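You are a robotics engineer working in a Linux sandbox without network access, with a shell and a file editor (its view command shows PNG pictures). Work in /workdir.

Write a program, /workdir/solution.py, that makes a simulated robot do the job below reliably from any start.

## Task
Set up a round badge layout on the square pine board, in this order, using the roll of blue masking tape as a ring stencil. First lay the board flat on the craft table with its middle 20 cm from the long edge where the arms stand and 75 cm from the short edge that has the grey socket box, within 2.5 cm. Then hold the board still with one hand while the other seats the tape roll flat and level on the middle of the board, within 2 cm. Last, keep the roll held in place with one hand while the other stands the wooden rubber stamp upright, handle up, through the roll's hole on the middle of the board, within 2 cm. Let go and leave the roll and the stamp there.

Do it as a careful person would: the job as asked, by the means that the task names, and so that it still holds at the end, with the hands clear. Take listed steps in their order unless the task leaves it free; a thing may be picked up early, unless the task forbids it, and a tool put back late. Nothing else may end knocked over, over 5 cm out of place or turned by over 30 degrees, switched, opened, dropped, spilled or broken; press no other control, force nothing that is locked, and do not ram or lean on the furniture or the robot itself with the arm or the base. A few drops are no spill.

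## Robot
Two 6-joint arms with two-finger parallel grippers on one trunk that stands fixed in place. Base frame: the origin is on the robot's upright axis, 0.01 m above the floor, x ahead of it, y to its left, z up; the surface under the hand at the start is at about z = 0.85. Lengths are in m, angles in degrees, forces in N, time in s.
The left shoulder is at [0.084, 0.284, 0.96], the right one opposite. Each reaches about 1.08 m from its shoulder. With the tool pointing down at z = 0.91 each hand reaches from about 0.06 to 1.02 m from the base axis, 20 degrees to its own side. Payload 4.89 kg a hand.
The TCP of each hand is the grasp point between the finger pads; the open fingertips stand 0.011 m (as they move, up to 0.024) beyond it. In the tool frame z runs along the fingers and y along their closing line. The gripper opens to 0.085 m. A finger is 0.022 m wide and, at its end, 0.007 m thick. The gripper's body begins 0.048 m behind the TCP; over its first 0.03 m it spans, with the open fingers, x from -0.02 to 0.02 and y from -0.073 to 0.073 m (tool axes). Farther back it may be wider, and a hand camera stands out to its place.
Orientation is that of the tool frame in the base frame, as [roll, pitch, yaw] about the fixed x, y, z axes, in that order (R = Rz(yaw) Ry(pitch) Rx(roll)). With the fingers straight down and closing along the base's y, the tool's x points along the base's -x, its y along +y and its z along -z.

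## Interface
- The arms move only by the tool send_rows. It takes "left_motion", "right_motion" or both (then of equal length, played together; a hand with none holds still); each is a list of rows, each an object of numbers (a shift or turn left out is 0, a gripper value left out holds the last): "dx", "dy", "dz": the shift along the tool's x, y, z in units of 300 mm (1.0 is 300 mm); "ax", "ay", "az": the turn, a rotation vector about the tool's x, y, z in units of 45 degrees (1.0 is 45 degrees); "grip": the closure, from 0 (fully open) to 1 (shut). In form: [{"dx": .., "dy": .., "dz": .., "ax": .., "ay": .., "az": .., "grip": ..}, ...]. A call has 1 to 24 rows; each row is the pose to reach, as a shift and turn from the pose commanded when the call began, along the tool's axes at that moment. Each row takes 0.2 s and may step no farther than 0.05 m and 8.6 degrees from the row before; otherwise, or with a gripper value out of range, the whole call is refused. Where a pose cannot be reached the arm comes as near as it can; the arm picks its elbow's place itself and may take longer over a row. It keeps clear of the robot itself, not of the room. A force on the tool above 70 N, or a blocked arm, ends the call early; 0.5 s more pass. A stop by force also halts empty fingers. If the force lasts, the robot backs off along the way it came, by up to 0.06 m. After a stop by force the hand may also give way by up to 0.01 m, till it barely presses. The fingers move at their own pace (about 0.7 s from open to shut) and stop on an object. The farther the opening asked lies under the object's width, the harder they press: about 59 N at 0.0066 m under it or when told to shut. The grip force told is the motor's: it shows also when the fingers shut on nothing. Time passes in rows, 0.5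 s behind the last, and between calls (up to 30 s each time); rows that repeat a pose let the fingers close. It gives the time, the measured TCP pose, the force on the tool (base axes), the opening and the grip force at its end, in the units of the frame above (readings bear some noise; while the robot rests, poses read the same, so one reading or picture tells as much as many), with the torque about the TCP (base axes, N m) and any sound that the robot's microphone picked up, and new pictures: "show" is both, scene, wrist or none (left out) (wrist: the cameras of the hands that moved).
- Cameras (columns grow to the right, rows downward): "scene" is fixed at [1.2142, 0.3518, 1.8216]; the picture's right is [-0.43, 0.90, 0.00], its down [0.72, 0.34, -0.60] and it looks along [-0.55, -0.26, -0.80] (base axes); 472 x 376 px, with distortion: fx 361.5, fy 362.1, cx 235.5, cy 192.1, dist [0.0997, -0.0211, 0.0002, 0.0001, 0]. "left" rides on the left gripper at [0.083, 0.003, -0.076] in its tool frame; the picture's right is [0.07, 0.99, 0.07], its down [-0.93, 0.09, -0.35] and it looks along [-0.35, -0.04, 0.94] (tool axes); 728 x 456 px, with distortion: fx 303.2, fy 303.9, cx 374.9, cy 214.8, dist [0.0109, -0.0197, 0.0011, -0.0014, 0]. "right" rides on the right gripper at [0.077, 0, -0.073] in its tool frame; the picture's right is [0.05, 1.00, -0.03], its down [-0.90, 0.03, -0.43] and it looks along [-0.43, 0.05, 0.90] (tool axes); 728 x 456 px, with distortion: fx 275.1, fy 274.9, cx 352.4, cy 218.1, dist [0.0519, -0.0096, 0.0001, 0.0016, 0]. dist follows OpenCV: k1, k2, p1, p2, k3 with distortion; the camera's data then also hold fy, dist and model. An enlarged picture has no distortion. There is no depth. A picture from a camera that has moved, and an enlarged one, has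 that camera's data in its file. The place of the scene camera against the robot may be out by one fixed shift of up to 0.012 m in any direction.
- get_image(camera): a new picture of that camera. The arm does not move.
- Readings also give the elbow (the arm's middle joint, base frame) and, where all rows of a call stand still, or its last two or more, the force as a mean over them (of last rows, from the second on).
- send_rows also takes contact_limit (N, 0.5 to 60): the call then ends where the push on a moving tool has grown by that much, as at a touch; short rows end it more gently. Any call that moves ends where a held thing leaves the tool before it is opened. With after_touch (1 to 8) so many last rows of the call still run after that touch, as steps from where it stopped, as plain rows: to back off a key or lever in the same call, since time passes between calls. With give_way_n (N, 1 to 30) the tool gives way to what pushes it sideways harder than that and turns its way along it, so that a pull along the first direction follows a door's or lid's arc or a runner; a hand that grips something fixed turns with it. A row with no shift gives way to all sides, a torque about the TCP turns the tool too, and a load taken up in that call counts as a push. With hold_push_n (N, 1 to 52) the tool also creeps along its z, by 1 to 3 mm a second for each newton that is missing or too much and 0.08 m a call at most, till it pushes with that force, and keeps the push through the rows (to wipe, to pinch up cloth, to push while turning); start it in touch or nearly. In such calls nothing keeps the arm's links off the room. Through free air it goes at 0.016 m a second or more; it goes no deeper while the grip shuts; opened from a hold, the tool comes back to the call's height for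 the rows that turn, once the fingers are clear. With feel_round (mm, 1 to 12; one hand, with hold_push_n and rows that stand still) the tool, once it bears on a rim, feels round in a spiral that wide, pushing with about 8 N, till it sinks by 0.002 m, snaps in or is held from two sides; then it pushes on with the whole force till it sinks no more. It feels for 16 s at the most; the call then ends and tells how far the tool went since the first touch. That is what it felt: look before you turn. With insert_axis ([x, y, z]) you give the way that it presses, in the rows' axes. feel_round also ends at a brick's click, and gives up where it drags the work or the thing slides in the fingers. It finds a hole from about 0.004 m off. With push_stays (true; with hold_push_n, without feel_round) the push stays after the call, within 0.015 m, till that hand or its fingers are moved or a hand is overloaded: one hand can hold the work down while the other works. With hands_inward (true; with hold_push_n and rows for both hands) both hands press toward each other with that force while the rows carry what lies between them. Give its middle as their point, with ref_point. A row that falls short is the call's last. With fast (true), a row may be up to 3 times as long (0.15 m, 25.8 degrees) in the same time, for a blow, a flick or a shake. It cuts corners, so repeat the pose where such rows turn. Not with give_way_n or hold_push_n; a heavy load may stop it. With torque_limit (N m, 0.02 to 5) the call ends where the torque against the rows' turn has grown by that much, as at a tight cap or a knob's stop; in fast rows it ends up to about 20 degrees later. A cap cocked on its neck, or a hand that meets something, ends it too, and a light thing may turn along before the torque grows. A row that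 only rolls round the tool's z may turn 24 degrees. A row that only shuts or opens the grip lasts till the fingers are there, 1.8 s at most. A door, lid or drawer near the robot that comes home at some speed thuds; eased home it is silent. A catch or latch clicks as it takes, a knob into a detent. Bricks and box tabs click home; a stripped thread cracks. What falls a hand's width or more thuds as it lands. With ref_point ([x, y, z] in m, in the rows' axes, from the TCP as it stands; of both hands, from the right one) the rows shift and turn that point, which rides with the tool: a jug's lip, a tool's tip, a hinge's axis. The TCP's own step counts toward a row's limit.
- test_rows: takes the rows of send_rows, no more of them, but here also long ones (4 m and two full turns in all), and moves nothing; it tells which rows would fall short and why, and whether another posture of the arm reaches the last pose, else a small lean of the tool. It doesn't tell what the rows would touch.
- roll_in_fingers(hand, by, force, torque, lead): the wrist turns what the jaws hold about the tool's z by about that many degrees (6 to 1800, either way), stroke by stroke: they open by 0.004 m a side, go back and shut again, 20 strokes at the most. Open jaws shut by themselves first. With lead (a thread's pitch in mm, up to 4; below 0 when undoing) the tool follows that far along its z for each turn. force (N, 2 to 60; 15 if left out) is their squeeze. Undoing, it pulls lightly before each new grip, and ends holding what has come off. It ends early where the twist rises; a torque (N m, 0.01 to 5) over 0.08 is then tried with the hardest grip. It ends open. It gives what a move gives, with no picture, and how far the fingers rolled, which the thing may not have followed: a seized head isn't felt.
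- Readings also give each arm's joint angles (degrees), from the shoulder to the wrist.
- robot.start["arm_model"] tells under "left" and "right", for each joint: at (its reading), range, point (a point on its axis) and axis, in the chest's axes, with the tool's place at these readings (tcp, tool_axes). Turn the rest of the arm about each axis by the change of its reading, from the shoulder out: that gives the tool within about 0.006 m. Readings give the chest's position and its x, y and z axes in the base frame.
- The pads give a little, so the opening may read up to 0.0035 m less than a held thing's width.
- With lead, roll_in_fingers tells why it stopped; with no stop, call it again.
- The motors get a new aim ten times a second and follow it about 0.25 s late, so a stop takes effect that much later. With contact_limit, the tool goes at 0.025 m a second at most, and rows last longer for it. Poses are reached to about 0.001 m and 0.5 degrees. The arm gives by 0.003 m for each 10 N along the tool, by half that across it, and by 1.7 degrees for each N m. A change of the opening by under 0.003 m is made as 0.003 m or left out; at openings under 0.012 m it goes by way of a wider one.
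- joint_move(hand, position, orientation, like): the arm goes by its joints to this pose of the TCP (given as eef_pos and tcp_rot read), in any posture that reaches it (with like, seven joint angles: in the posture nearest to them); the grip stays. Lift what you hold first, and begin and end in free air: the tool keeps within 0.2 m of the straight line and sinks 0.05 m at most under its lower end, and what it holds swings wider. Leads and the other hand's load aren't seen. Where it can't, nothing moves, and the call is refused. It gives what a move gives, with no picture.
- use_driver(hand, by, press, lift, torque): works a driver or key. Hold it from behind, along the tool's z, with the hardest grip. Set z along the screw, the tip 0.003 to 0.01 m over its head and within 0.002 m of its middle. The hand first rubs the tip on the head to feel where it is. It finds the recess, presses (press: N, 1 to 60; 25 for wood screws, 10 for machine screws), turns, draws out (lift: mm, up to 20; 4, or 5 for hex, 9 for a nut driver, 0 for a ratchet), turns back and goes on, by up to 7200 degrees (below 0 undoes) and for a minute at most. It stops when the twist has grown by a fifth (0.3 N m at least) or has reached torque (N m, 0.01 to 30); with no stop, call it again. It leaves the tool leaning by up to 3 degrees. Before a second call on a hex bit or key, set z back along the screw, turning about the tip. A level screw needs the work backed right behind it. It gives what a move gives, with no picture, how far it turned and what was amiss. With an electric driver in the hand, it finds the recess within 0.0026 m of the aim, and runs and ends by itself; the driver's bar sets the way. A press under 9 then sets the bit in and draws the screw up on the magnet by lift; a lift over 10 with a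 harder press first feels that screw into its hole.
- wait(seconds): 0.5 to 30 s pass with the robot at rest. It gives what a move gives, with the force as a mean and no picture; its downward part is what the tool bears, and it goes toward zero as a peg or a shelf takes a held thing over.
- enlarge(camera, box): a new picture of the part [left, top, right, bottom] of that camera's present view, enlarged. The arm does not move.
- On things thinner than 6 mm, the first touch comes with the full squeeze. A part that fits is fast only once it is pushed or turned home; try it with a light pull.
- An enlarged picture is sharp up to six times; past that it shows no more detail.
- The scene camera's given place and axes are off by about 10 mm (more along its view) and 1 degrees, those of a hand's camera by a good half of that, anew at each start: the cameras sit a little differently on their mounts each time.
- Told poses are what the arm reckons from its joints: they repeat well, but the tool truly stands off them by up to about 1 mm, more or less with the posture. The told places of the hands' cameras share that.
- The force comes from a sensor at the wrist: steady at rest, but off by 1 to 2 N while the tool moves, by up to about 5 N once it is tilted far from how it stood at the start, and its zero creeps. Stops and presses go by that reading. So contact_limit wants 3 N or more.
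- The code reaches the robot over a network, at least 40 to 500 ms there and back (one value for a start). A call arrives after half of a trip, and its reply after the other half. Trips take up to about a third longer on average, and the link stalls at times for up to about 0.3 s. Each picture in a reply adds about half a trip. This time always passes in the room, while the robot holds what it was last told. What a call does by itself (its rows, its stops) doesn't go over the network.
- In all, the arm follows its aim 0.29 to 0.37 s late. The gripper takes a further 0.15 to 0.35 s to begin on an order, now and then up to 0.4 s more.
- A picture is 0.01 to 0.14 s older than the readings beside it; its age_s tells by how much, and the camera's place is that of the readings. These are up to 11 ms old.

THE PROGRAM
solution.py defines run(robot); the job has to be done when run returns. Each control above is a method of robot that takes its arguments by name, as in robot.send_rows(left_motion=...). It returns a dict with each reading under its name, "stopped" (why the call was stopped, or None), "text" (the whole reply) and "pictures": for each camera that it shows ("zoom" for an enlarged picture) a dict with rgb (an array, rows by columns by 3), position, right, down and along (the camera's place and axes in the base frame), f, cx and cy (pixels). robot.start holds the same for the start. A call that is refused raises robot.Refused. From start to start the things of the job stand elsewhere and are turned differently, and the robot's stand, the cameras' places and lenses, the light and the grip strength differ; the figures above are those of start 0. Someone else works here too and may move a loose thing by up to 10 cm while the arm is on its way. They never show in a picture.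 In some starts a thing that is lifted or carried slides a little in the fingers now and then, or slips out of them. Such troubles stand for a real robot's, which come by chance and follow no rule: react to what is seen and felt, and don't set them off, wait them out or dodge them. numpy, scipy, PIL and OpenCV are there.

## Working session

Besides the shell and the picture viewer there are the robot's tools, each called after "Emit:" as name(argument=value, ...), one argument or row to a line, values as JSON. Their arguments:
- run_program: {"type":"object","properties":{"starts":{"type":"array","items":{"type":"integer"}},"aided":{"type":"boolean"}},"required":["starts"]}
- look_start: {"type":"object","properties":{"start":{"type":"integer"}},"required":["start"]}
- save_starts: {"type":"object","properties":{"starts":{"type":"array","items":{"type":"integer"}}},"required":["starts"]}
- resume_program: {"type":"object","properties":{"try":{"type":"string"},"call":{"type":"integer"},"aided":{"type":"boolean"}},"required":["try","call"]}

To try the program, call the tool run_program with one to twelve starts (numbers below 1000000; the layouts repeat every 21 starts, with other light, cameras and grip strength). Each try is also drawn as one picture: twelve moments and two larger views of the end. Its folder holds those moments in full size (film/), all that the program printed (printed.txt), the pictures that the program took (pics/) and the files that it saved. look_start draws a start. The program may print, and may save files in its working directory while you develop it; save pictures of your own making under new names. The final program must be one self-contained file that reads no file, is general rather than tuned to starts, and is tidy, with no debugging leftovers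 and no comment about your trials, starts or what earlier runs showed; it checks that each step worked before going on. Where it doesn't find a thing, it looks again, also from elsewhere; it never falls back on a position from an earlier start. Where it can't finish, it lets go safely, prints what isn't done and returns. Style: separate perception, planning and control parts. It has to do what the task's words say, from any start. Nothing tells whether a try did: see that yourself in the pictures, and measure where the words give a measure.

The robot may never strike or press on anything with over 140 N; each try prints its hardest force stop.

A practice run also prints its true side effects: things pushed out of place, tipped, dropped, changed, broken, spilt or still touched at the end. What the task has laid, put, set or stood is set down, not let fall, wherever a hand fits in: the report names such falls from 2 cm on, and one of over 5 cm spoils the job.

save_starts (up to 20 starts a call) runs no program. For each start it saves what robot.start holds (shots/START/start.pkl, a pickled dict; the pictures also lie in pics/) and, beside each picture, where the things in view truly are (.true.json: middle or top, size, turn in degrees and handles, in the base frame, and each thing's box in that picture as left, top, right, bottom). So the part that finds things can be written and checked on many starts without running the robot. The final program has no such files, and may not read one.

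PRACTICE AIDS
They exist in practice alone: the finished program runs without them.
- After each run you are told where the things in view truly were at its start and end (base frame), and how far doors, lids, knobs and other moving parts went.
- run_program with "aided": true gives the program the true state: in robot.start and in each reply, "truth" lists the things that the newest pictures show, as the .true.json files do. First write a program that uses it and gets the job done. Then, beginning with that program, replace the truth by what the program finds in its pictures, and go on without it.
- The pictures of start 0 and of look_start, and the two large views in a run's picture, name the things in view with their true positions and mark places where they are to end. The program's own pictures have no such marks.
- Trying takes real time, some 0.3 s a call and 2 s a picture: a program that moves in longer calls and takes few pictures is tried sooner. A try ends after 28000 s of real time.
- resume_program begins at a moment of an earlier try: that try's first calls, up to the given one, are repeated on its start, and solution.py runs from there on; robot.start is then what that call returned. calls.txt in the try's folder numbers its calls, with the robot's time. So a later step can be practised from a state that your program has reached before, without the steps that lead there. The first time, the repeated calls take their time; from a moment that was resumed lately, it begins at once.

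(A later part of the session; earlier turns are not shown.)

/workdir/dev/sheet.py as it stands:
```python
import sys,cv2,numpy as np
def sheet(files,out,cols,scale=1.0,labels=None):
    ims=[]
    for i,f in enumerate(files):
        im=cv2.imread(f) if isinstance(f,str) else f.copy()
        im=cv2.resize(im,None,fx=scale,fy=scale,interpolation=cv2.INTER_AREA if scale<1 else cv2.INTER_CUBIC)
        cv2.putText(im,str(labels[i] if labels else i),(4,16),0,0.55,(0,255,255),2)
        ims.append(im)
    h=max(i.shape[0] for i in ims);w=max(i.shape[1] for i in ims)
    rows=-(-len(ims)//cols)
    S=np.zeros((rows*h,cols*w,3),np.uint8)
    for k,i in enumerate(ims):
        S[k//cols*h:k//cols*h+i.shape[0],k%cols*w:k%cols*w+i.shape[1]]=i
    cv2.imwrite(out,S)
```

View /workdir/view/a.png

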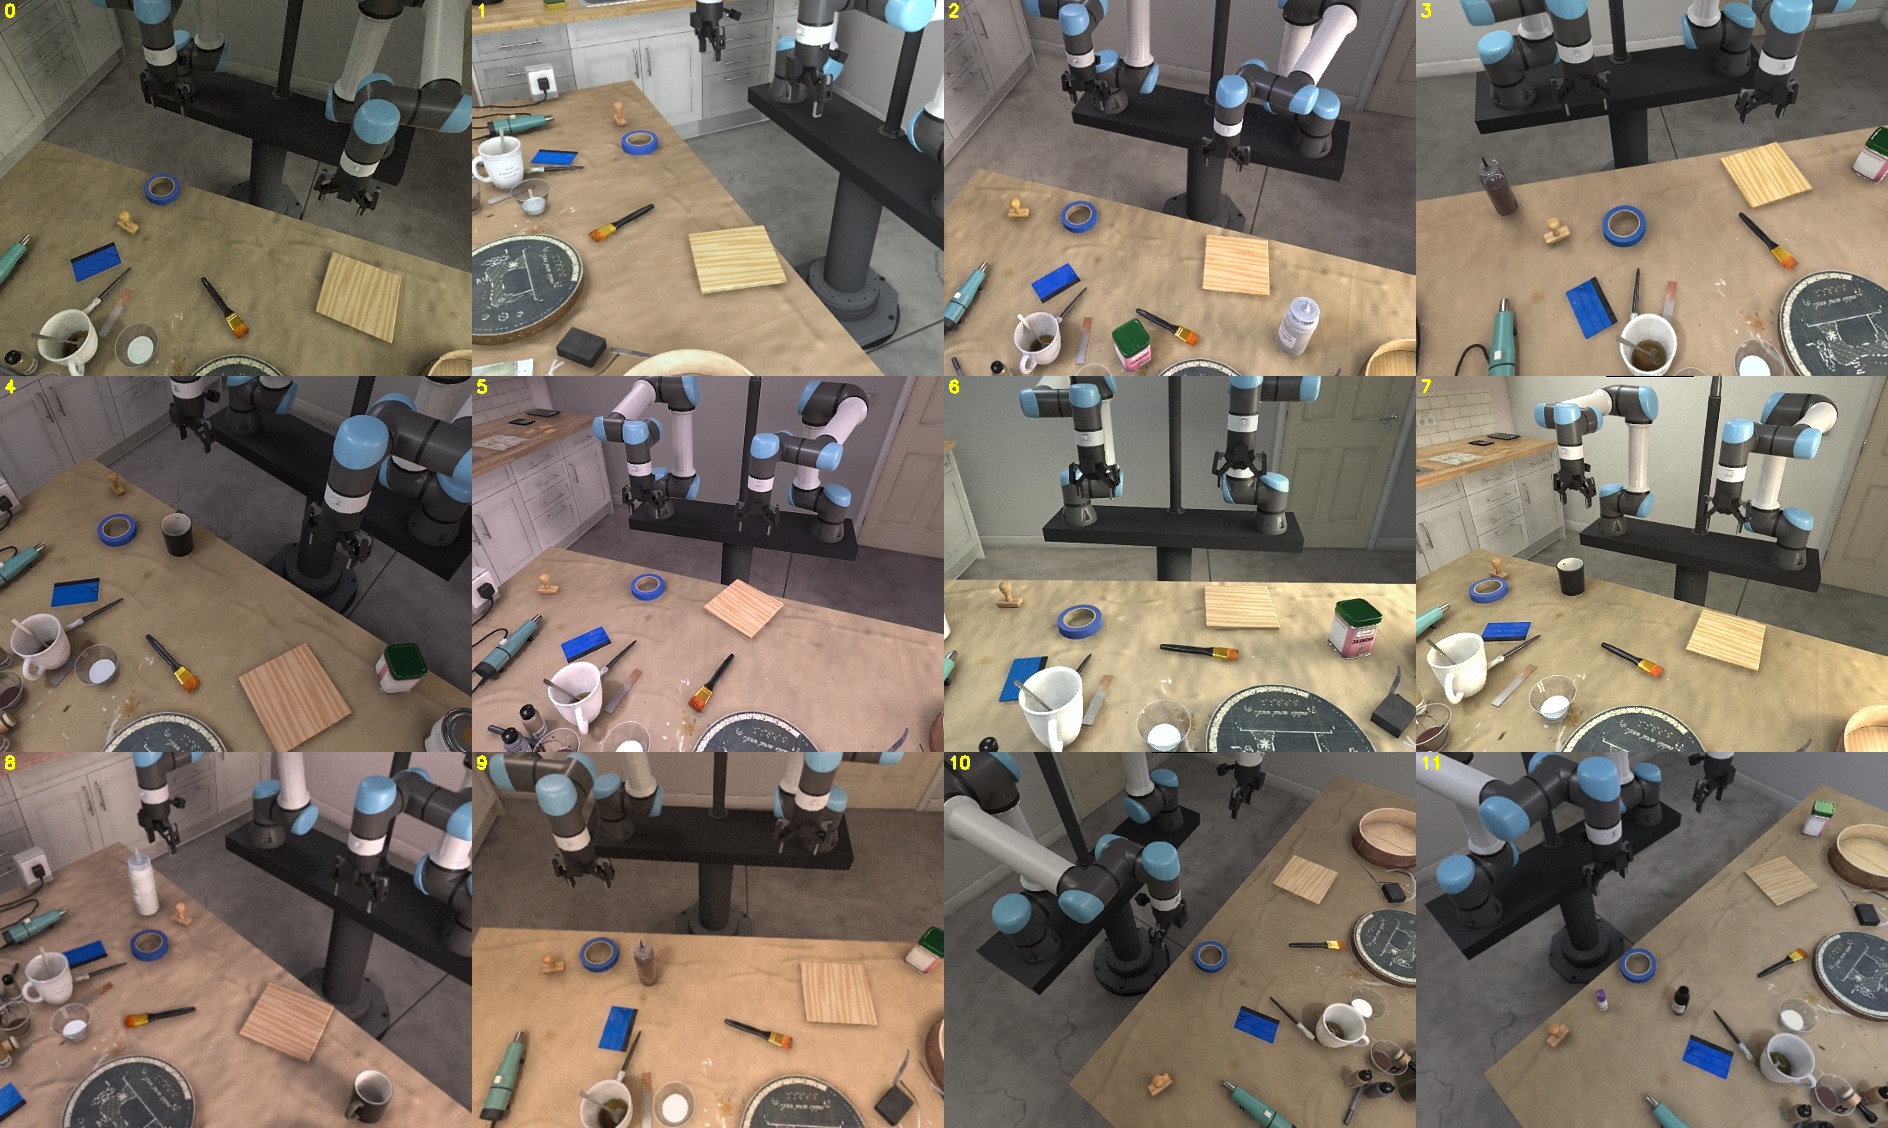

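View /workdir/view/b.png

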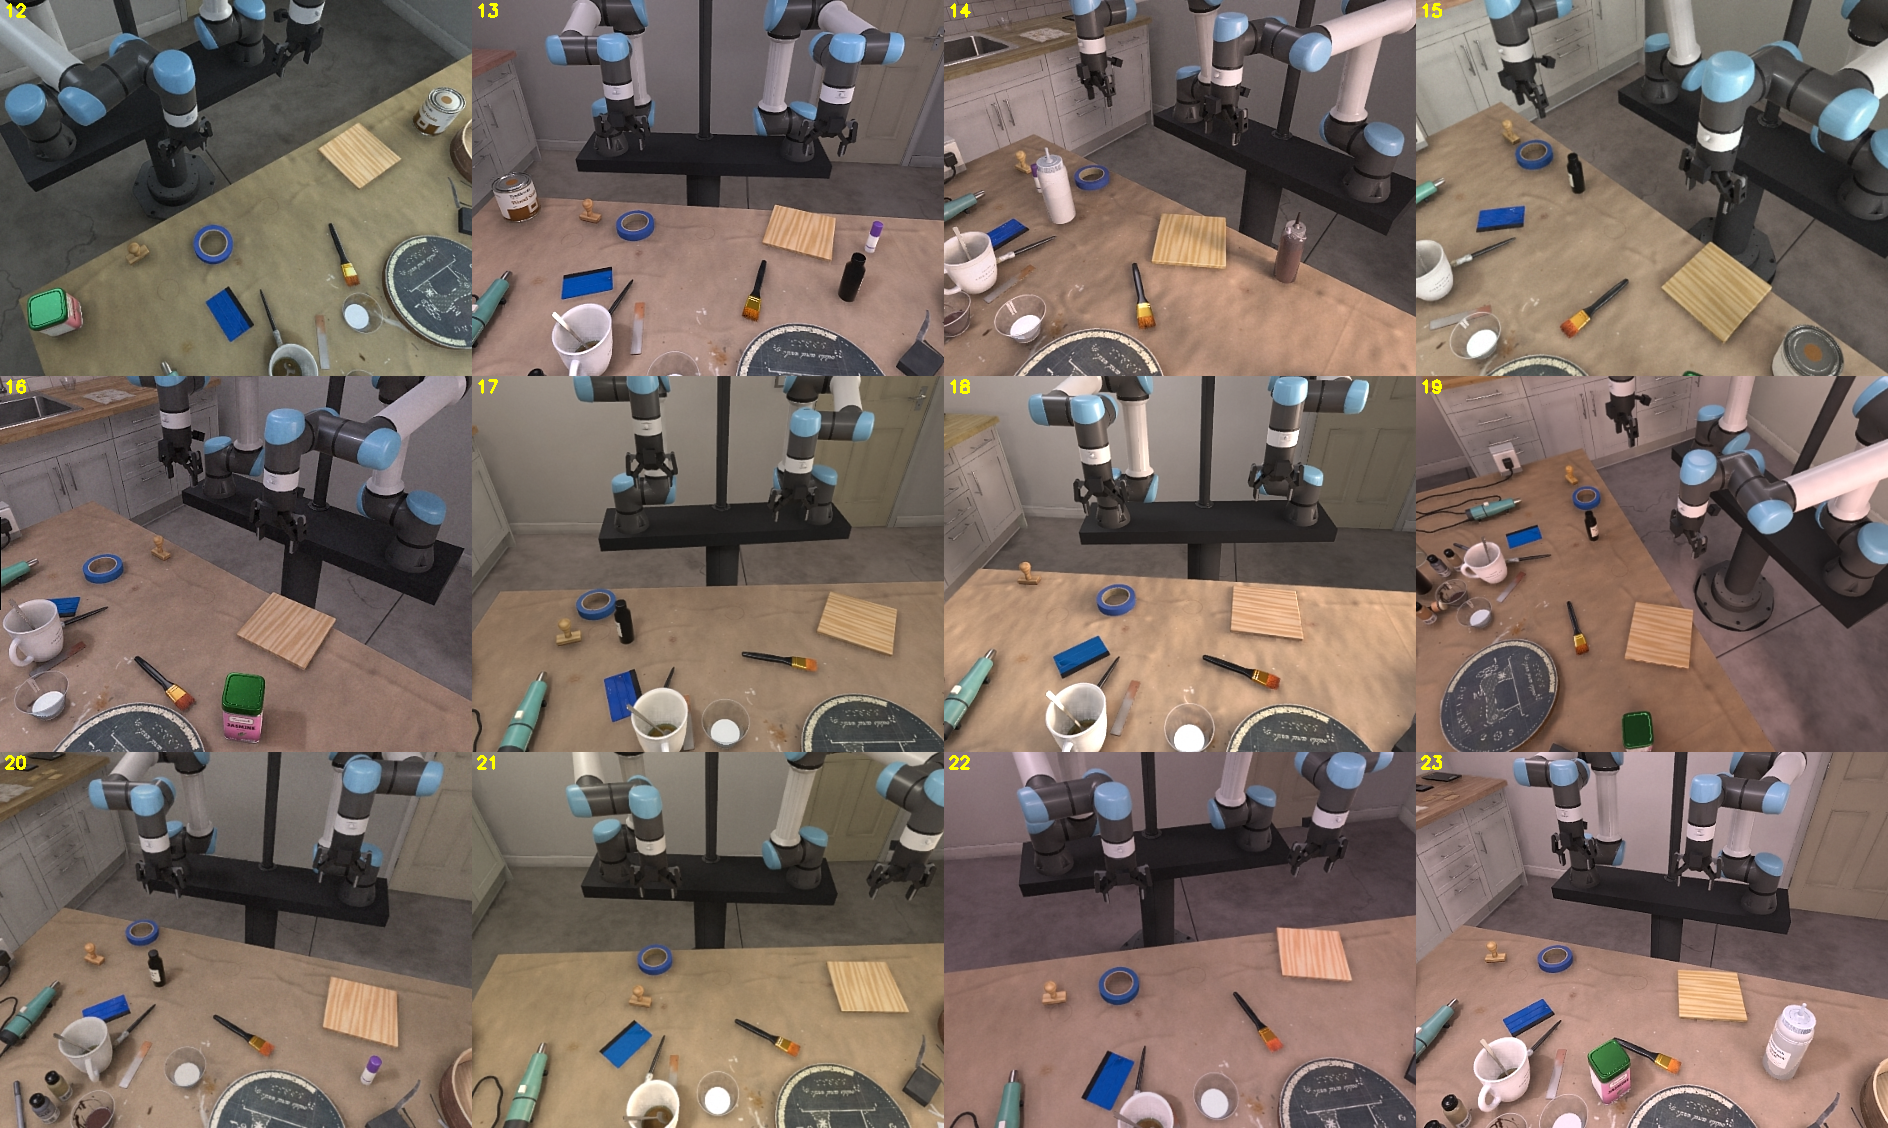

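```bash
cd /workdir/dev; python3 -c "
from sheet import *
sheet([f'../shots/{i}/pics/000_right.png' for i in range(21)],'../view/a.png',4,0.65,list(range(21)))
sheet([f'../shots/{i}/pics/000_left.png' for i in range(21)],'../view/b.png',4,0.65,list(range(21)))
"
```

```text
(no output)
```

View /workdir/view/a.png

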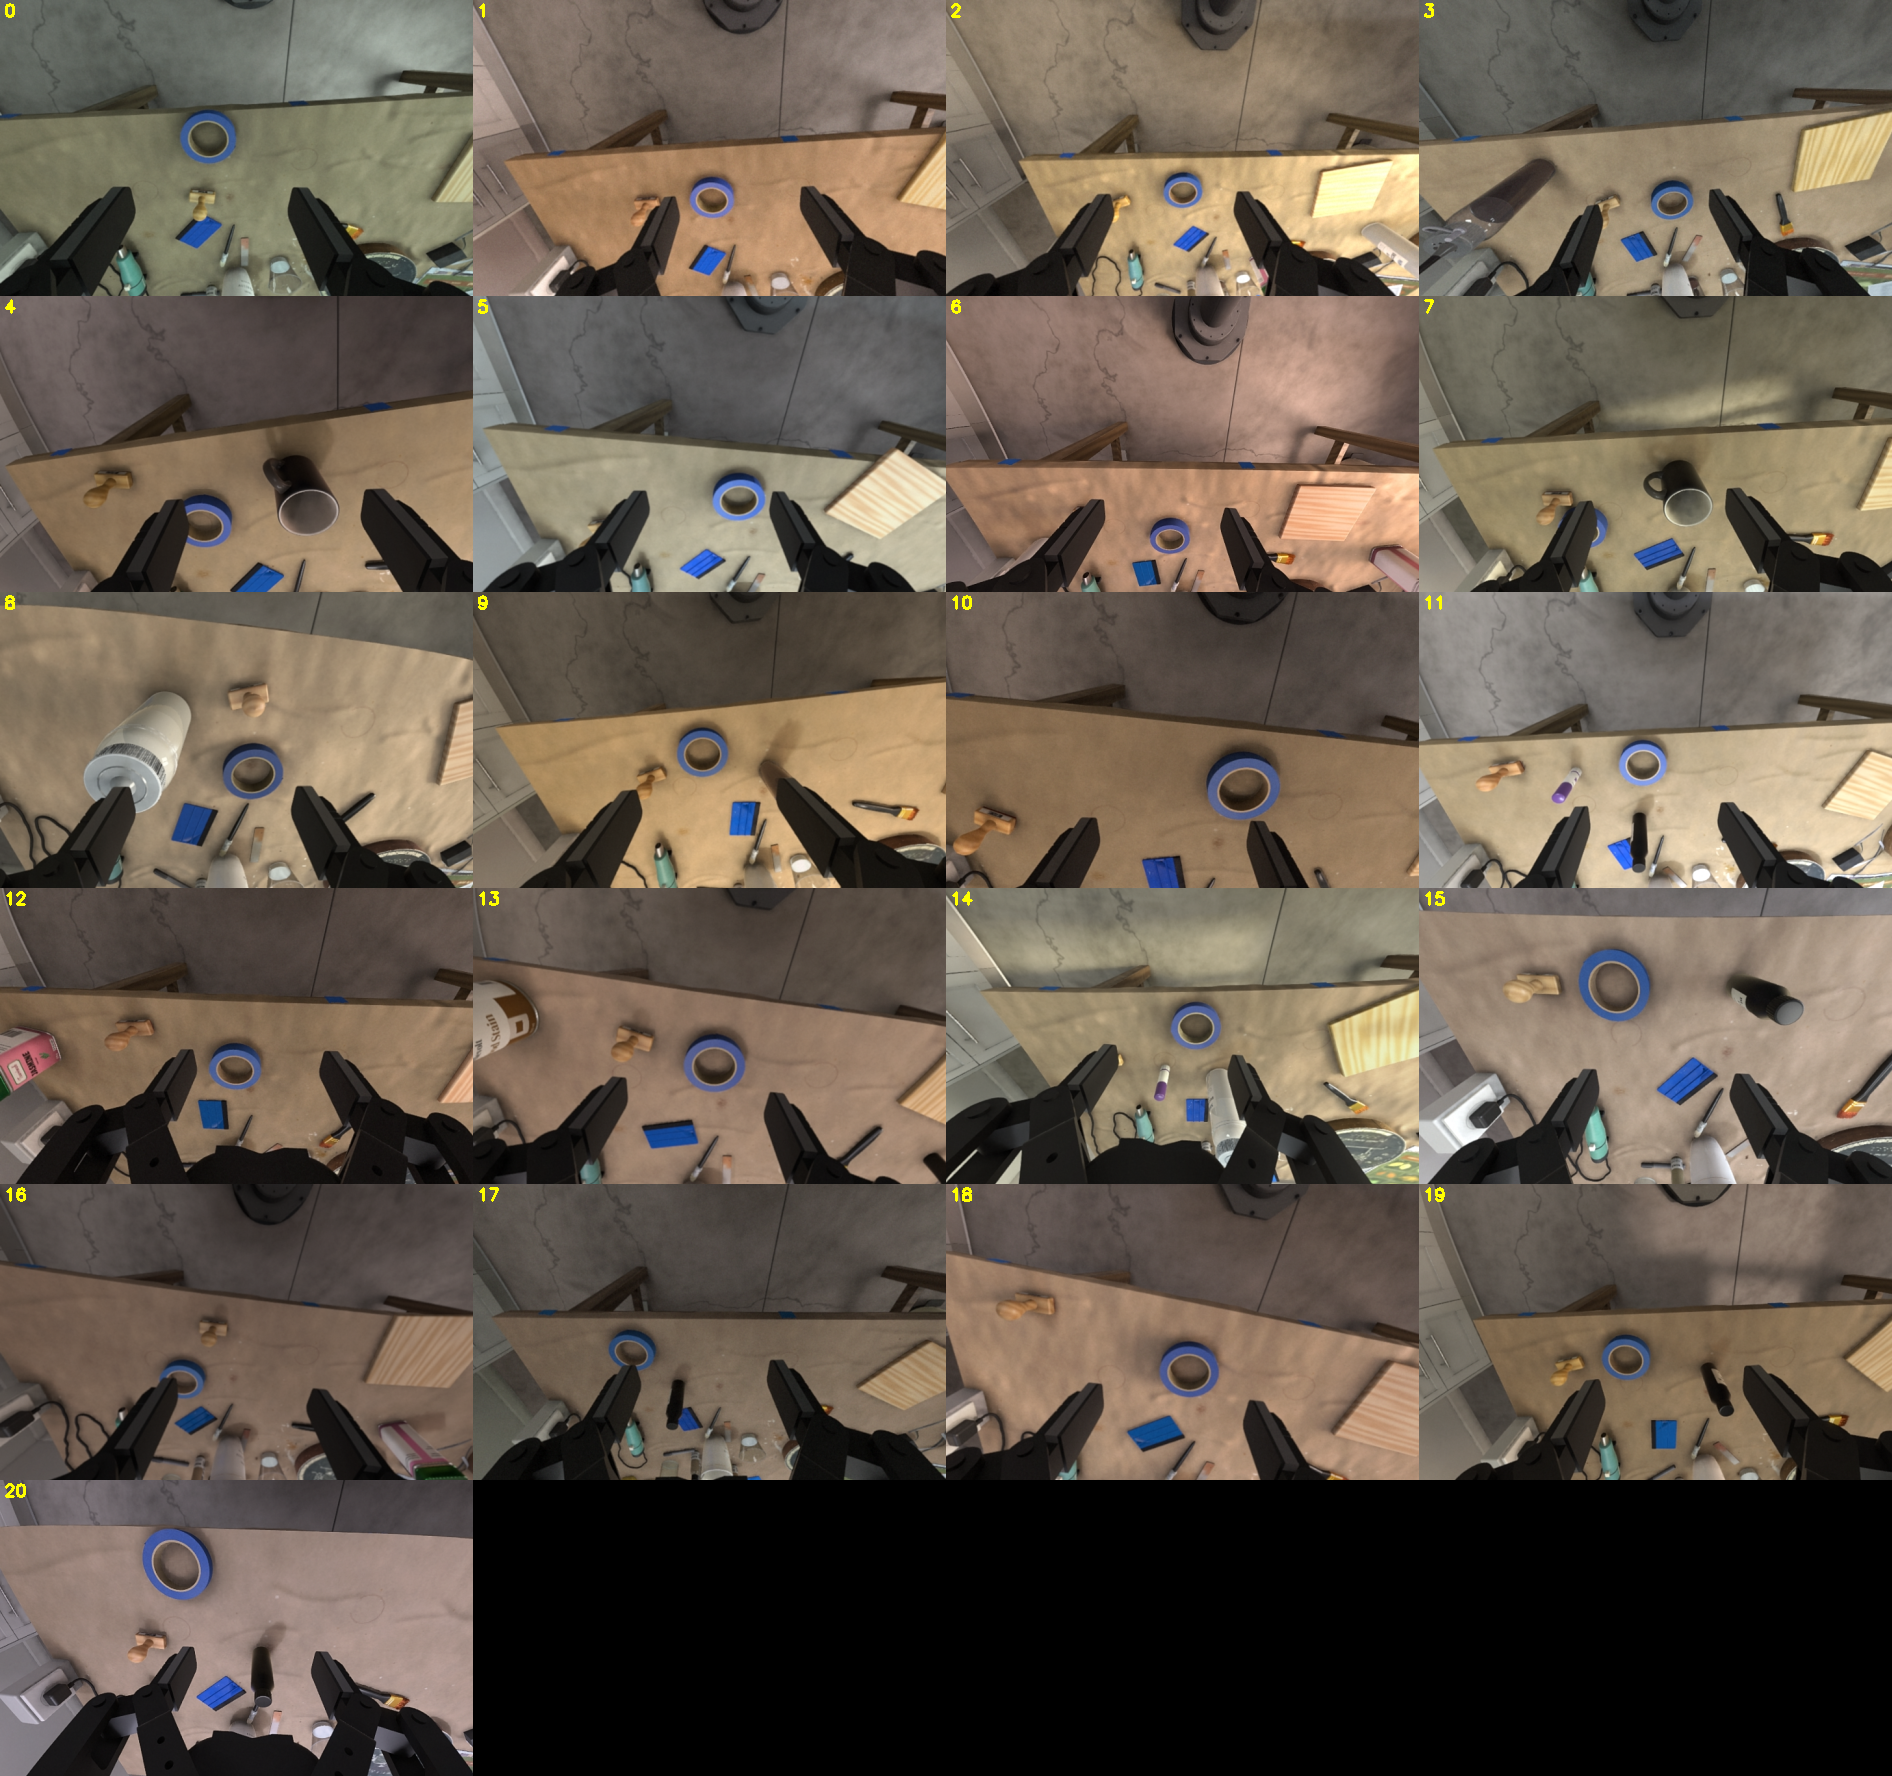

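View /workdir/view/b.png

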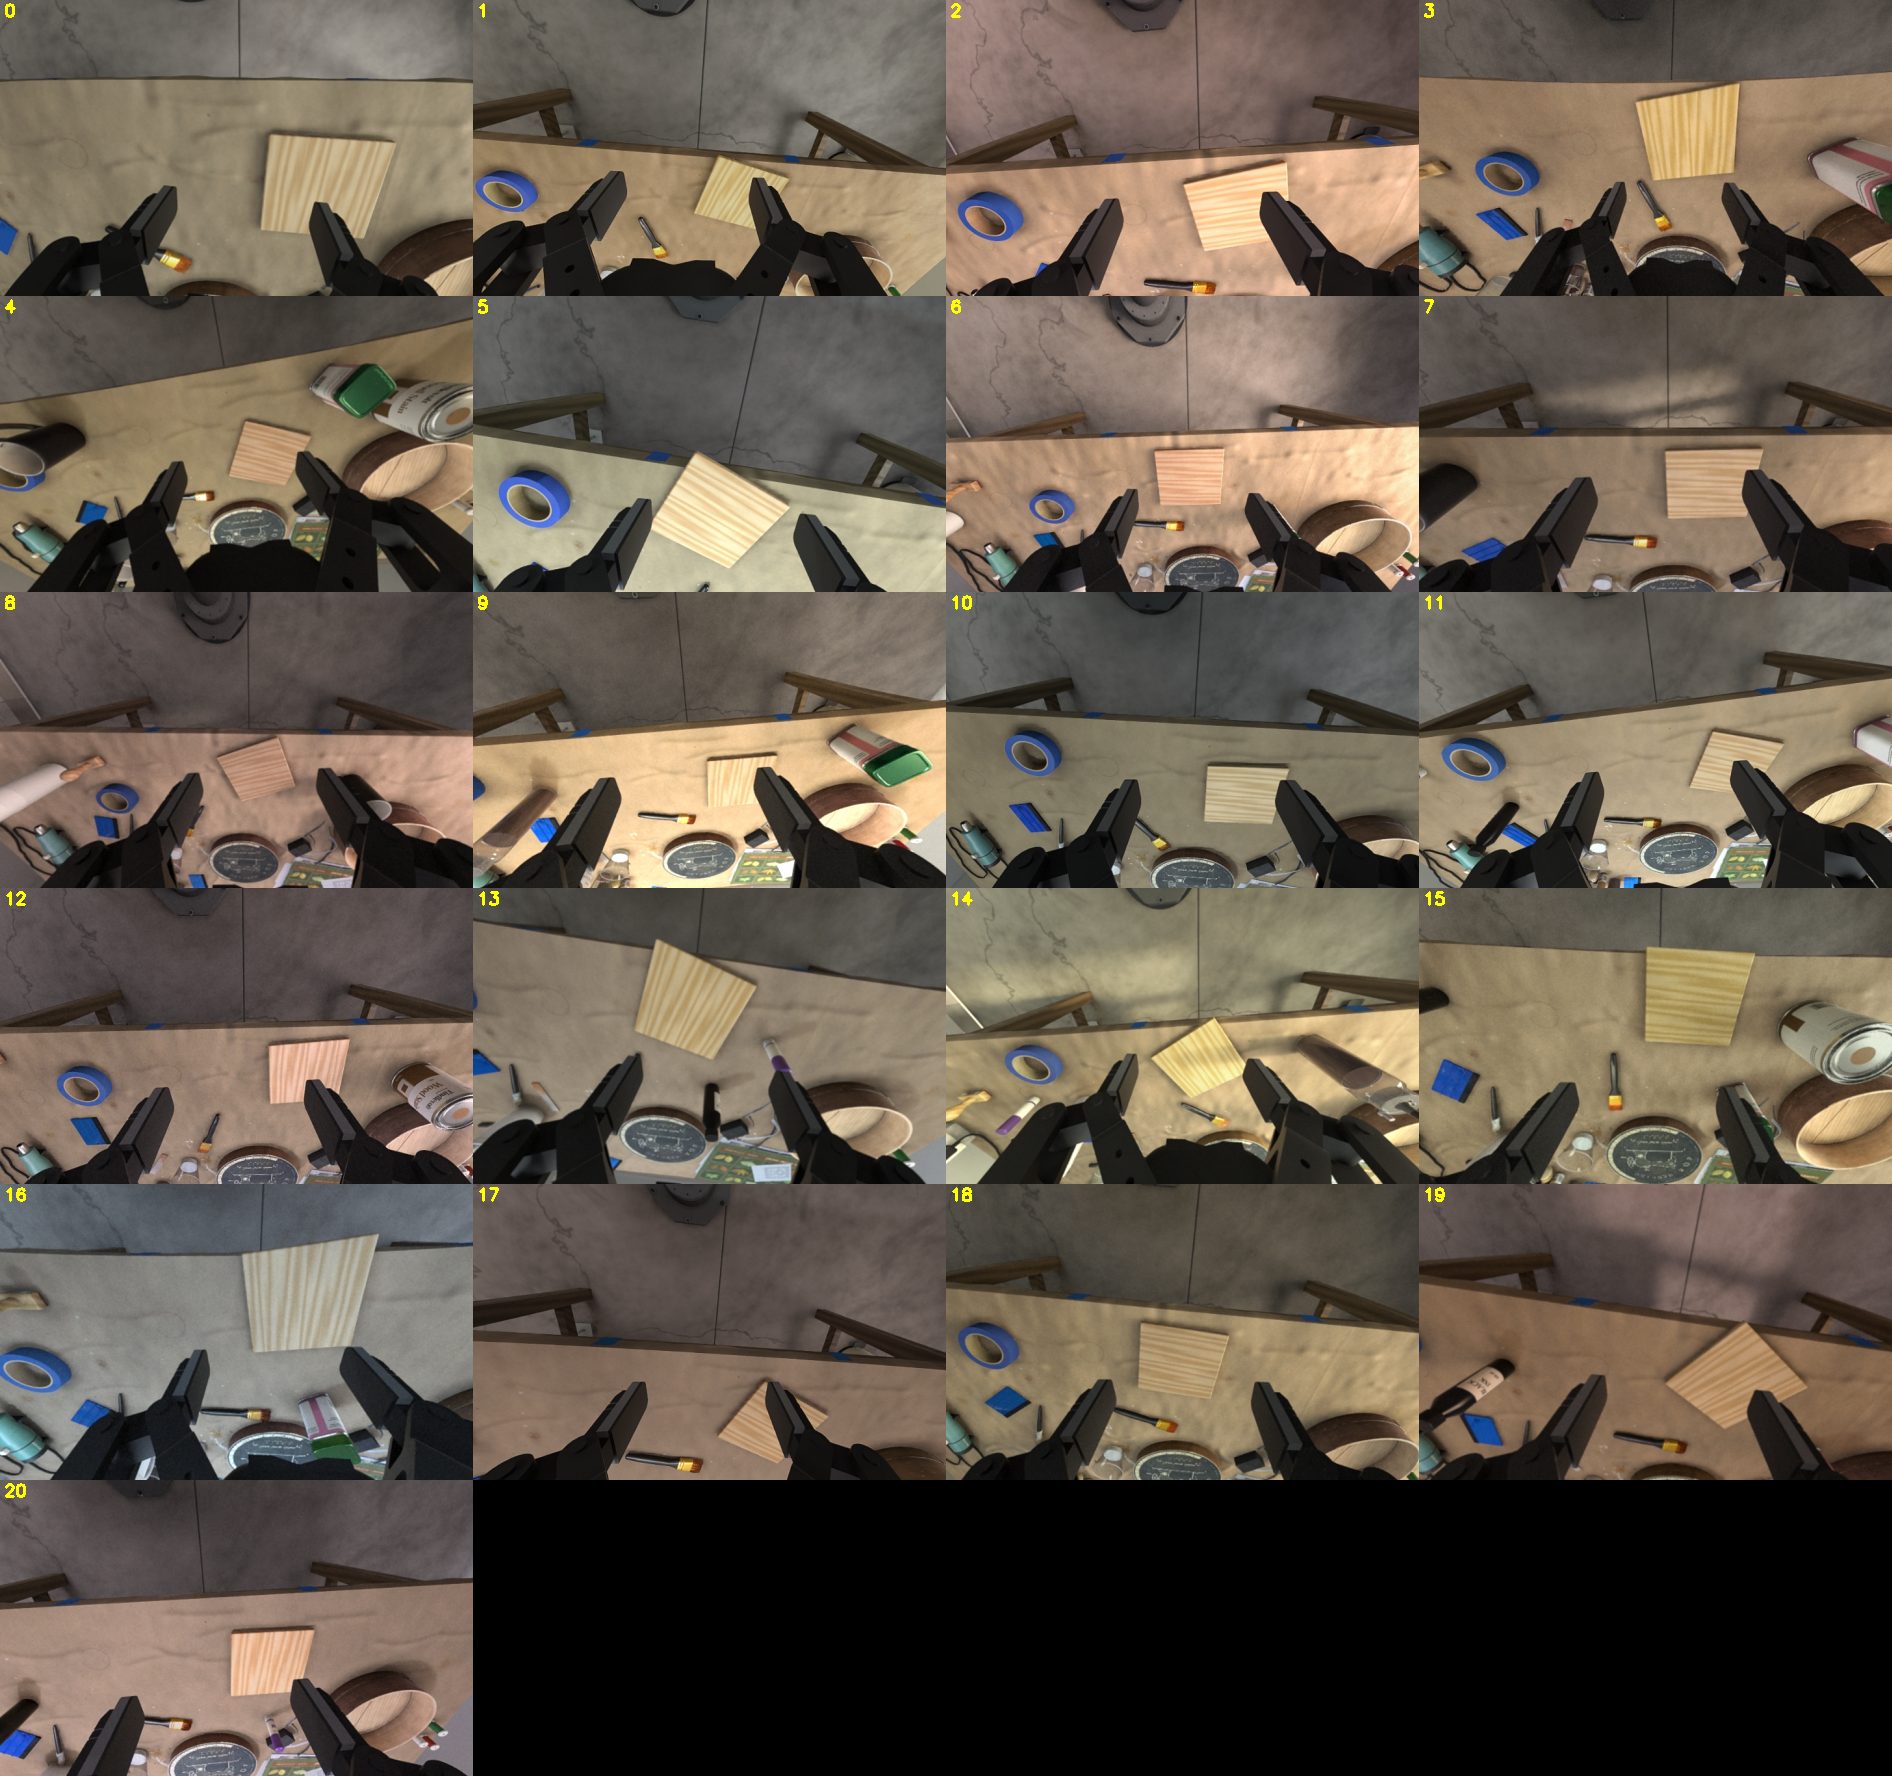

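```bash
cd /workdir/dev; cat > truth.py <<'E'
import json,os,numpy as np
def truth(i):
    T={}
    for c in ('scene','left','right'):
        f=f'/workdir/shots/{i}/pics/000_{c}.true.json'
        if os.path.exists(f):
            for t in json.load(open(f))['things']: T[t['name']]=t
    return T
def frame(T):
    s=T['table front strip'];a=np.radians(s['yaw']+90)
    U=np.array([np.cos(a),np.sin(a)]);V=np.array([-U[1],U[0]])
    O=np.array(s['top'][:2])-0.125*U-0.73*V
    return O,U,V,a
E
python3 - <<'E'
from truth import *
from sheet import *
ims=[];L=[]
for i in list(range(8))+[29]+list(range(9,12))+list(range(13,21)):
    T=truth(i)
    if i+21<40: T={**truth(i+21),**T}
    O,U,V,a=frame(T)
    S=400
    im=np.full((230,620,3),255,np.uint8)
    def px(p): return np.stack([(1.5-p[...,1])*S+10,(0.52-p[...,0])*S],-1).astype(np.int32)
    def rect(c,s,y,col):
        R=np.array([[np.cos(y),-np.sin(y)],[np.sin(y),np.cos(y)]])
        P=c+(np.array([[1,1],[1,-1],[-1,-1],[-1,1]])*np.array(s[:2])/2)@R.T
        cv2.polylines(im,[px(P)],True,col,1,cv2.LINE_AA)
    rect(np.array([.4,.75]),[.8,1.5],0,(0,0,0));rect(np.array([.2,.75]),[.19,.19],0,(0,200,0))
    s=f'{i}: O {O.round(3)} a {np.degrees(a):.0f}'
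    for n,t in T.items():
        if 'centre' in t and 'size' in t:
            c=np.array(t['centre'][:2])-O;c=np.array([c@U,c@V])
            rect(c,t['size'],np.radians(t['yaw'])-a,{'square pine plaque':(0,120,200),'masking tape':(255,0,0),'rubber stamp':(0,0,255)}.get(n,(90,90,90)))
            if n in('square pine plaque','masking tape','rubber stamp','wide flat glue brush'): s+=f" | {n.split()[-1]} {c.round(3)} {t['yaw']-np.degrees(a):.0f}"
    print(s)
    ims.append(im);L.append(i)
sheet(ims,'../view/a.png',3,1,L)
sz={}
for i in range(40):
    for n,t in truth(i).items():
        if 'size' in t: sz.setdefault(n,set()).add(tuple(t['size']))
print(sz)
E
```

```text
0: O [ 0.621 -0.668] a 5 | plaque [0.18  1.163] -183 | tape [0.051 0.51 ] 159 | stamp [0.211 0.477] -102 | brush [0.339 0.832] 57
1: O [ 0.597 -0.718] a -2 | plaque [0.104 1.084] 166 | tape [0.137 0.501] 114 | stamp [0.147 0.325] -91 | brush [0.297 0.85 ] 19
2: O [ 0.619 -0.68 ] a 1 | plaque [0.124 0.95 ] 101 | tape [0.099 0.43 ] -102 | stamp [0.139 0.236] -71
3: O [ 0.525 -0.67 ] a -2 | plaque [0.109 0.964] 9 | tape [0.207 0.54 ] 21 | stamp [0.198 0.367] -73 | brush [0.313 0.887] 24
4: O [ 0.644 -0.635] a 5 | plaque [0.255 1.063] 66 | tape [0.173 0.36 ] -103 | stamp [0.051 0.217] -102 | brush [0.372 0.781] 83
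5: O [ 0.557 -0.7  ] a -5 | plaque [0.088 0.823] -113 | tape [0.111 0.487] -116 | stamp [0.231 0.177] -73
6: O [ 0.675 -0.668] a 5 | plaque [0.133 0.927] -91 | tape [0.211 0.502] -6 | stamp [0.125 0.283] -91 | brush [0.312 0.81 ] 82
7: O [ 0.562 -0.766] a -3 | plaque [0.117 1.042] 92 | tape [0.226 0.275] -91 | stamp [0.137 0.231] -94
29: O [ 0.521 -0.762] a -4 | plaque [0.126 1.015] 112 | tape [0.238 0.546] 177 | stamp [0.096 0.517] -72
9: O [ 0.645 -0.726] a 2 | plaque [0.19  1.102] -181 | tape [0.092 0.397] -37 | stamp [0.14  0.271] -76 | brush [0.319 0.87 ] 72
10: O [ 0.506 -0.71 ] a -4 | plaque [0.19  1.075] 92 | tape [0.092 0.561] -123 | stamp [0.207 0.146] -109
11: O [ 0.606 -0.685] a 3 | plaque [0.19  1.137] 71 | tape [0.067 0.505] -38 | stamp [0.063 0.194] -83
13: O [ 0.525 -0.69 ] a -2 | plaque [0.1  1.01] -16 | tape [0.126 0.513] -86 | stamp [0.095 0.363] -102 | brush [0.325 0.871] -14
14: O [ 0.712 -0.66 ] a 7 | plaque [0.11  0.857] -148 | tape [0.077 0.428] 7 | stamp [0.177 0.199] -86
15: O [ 0.568 -0.743] a 1 | plaque [0.089 1.036] 88 | tape [0.095 0.332] -42 | stamp [0.093 0.205] -92 | brush [0.312 0.857] -3
16: O [ 0.522 -0.682] a -2 | plaque [0.08  0.975] 6 | tape [0.235 0.412] 15 | stamp [0.074 0.482] -90 | brush [0.392 0.845] 87
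17: O [ 0.574 -0.776] a -3 | plaque [0.18  1.073] -118 | tape [0.086 0.314] -83 | stamp [0.216 0.268] -75 | brush [0.312 0.822] 77
18: O [ 0.494 -0.792] a -6 | plaque [0.129 0.937] -94 | tape [0.127 0.497] -15 | stamp [0.053 0.198] -88
19: O [ 0.578 -0.704] a -4 | plaque [0.112 1.004] -36 | tape [0.107 0.34 ] -68 | stamp [0.122 0.198] -78 | brush [0.34  0.862] 85
20: O [ 0.529 -0.688] a -1 | plaque [0.177 1.125] 179 | tape [0.058 0.374] -38 | stamp [0.217 0.284] -96
{'square pine plaque': {(0.19, 0.19, 0.012)}, 'table front strip': {(1.16, 0.244)}, 'masking tape': {(0.112, 0.112, 0.025)}, 'rubber stamp': {(0.062, 0.032, 0.078)}, 'wide flat glue brush': {(0.19, 0.037, 0.012)}, 'stain bottle nozzle cap': {(0.044, 0.049, 0.056)}, 'brown stain squeeze bottle': {(0.055, 0.055, 0.16)}, 'lid': {(0.081, 0.081, 0.018), (0.082, 0.082, 0.018), (0.087, 0.087, 0.019), (0.079, 0.079, 0.017)}, 'tea tin': {(0.078, 0.078, 0.12), (0.071, 0.071, 0.109), (0.073, 0.073, 0.112), (0.074, 0.074, 0.114), (0.074, 0.074, 0.113)}, 'mug': {(0.123, 0.083, 0.101), (0.125, 0.084, 0.102), (0.118, 0.08, 0.097)}, 'dark blue felt squeegee': {(0.076, 0.121, 0.005)}, 'glue stick': {(0.025, 0.024, 0.097)}, 'ink bottle cap': {(0.029, 0.028, 0.016)}, 'black ink bottle': {(0.042, 0.042, 0.128)}, 'wood stain tin': {(0.108, 0.108, 0.118)}, 'glue bottle nozzle cap': {(0.065, 0.064, 0.058)}, 'big white glue bottle': {(0.076, 0.076, 0.188)}, 'round paint brush': {(0.168, 0.016, 0.017)}, 'craft heat tool': {(0.202, 0.047, 0.051)}, 'heat tool plug': {(0.036, 0.04, 0.043)}}
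```

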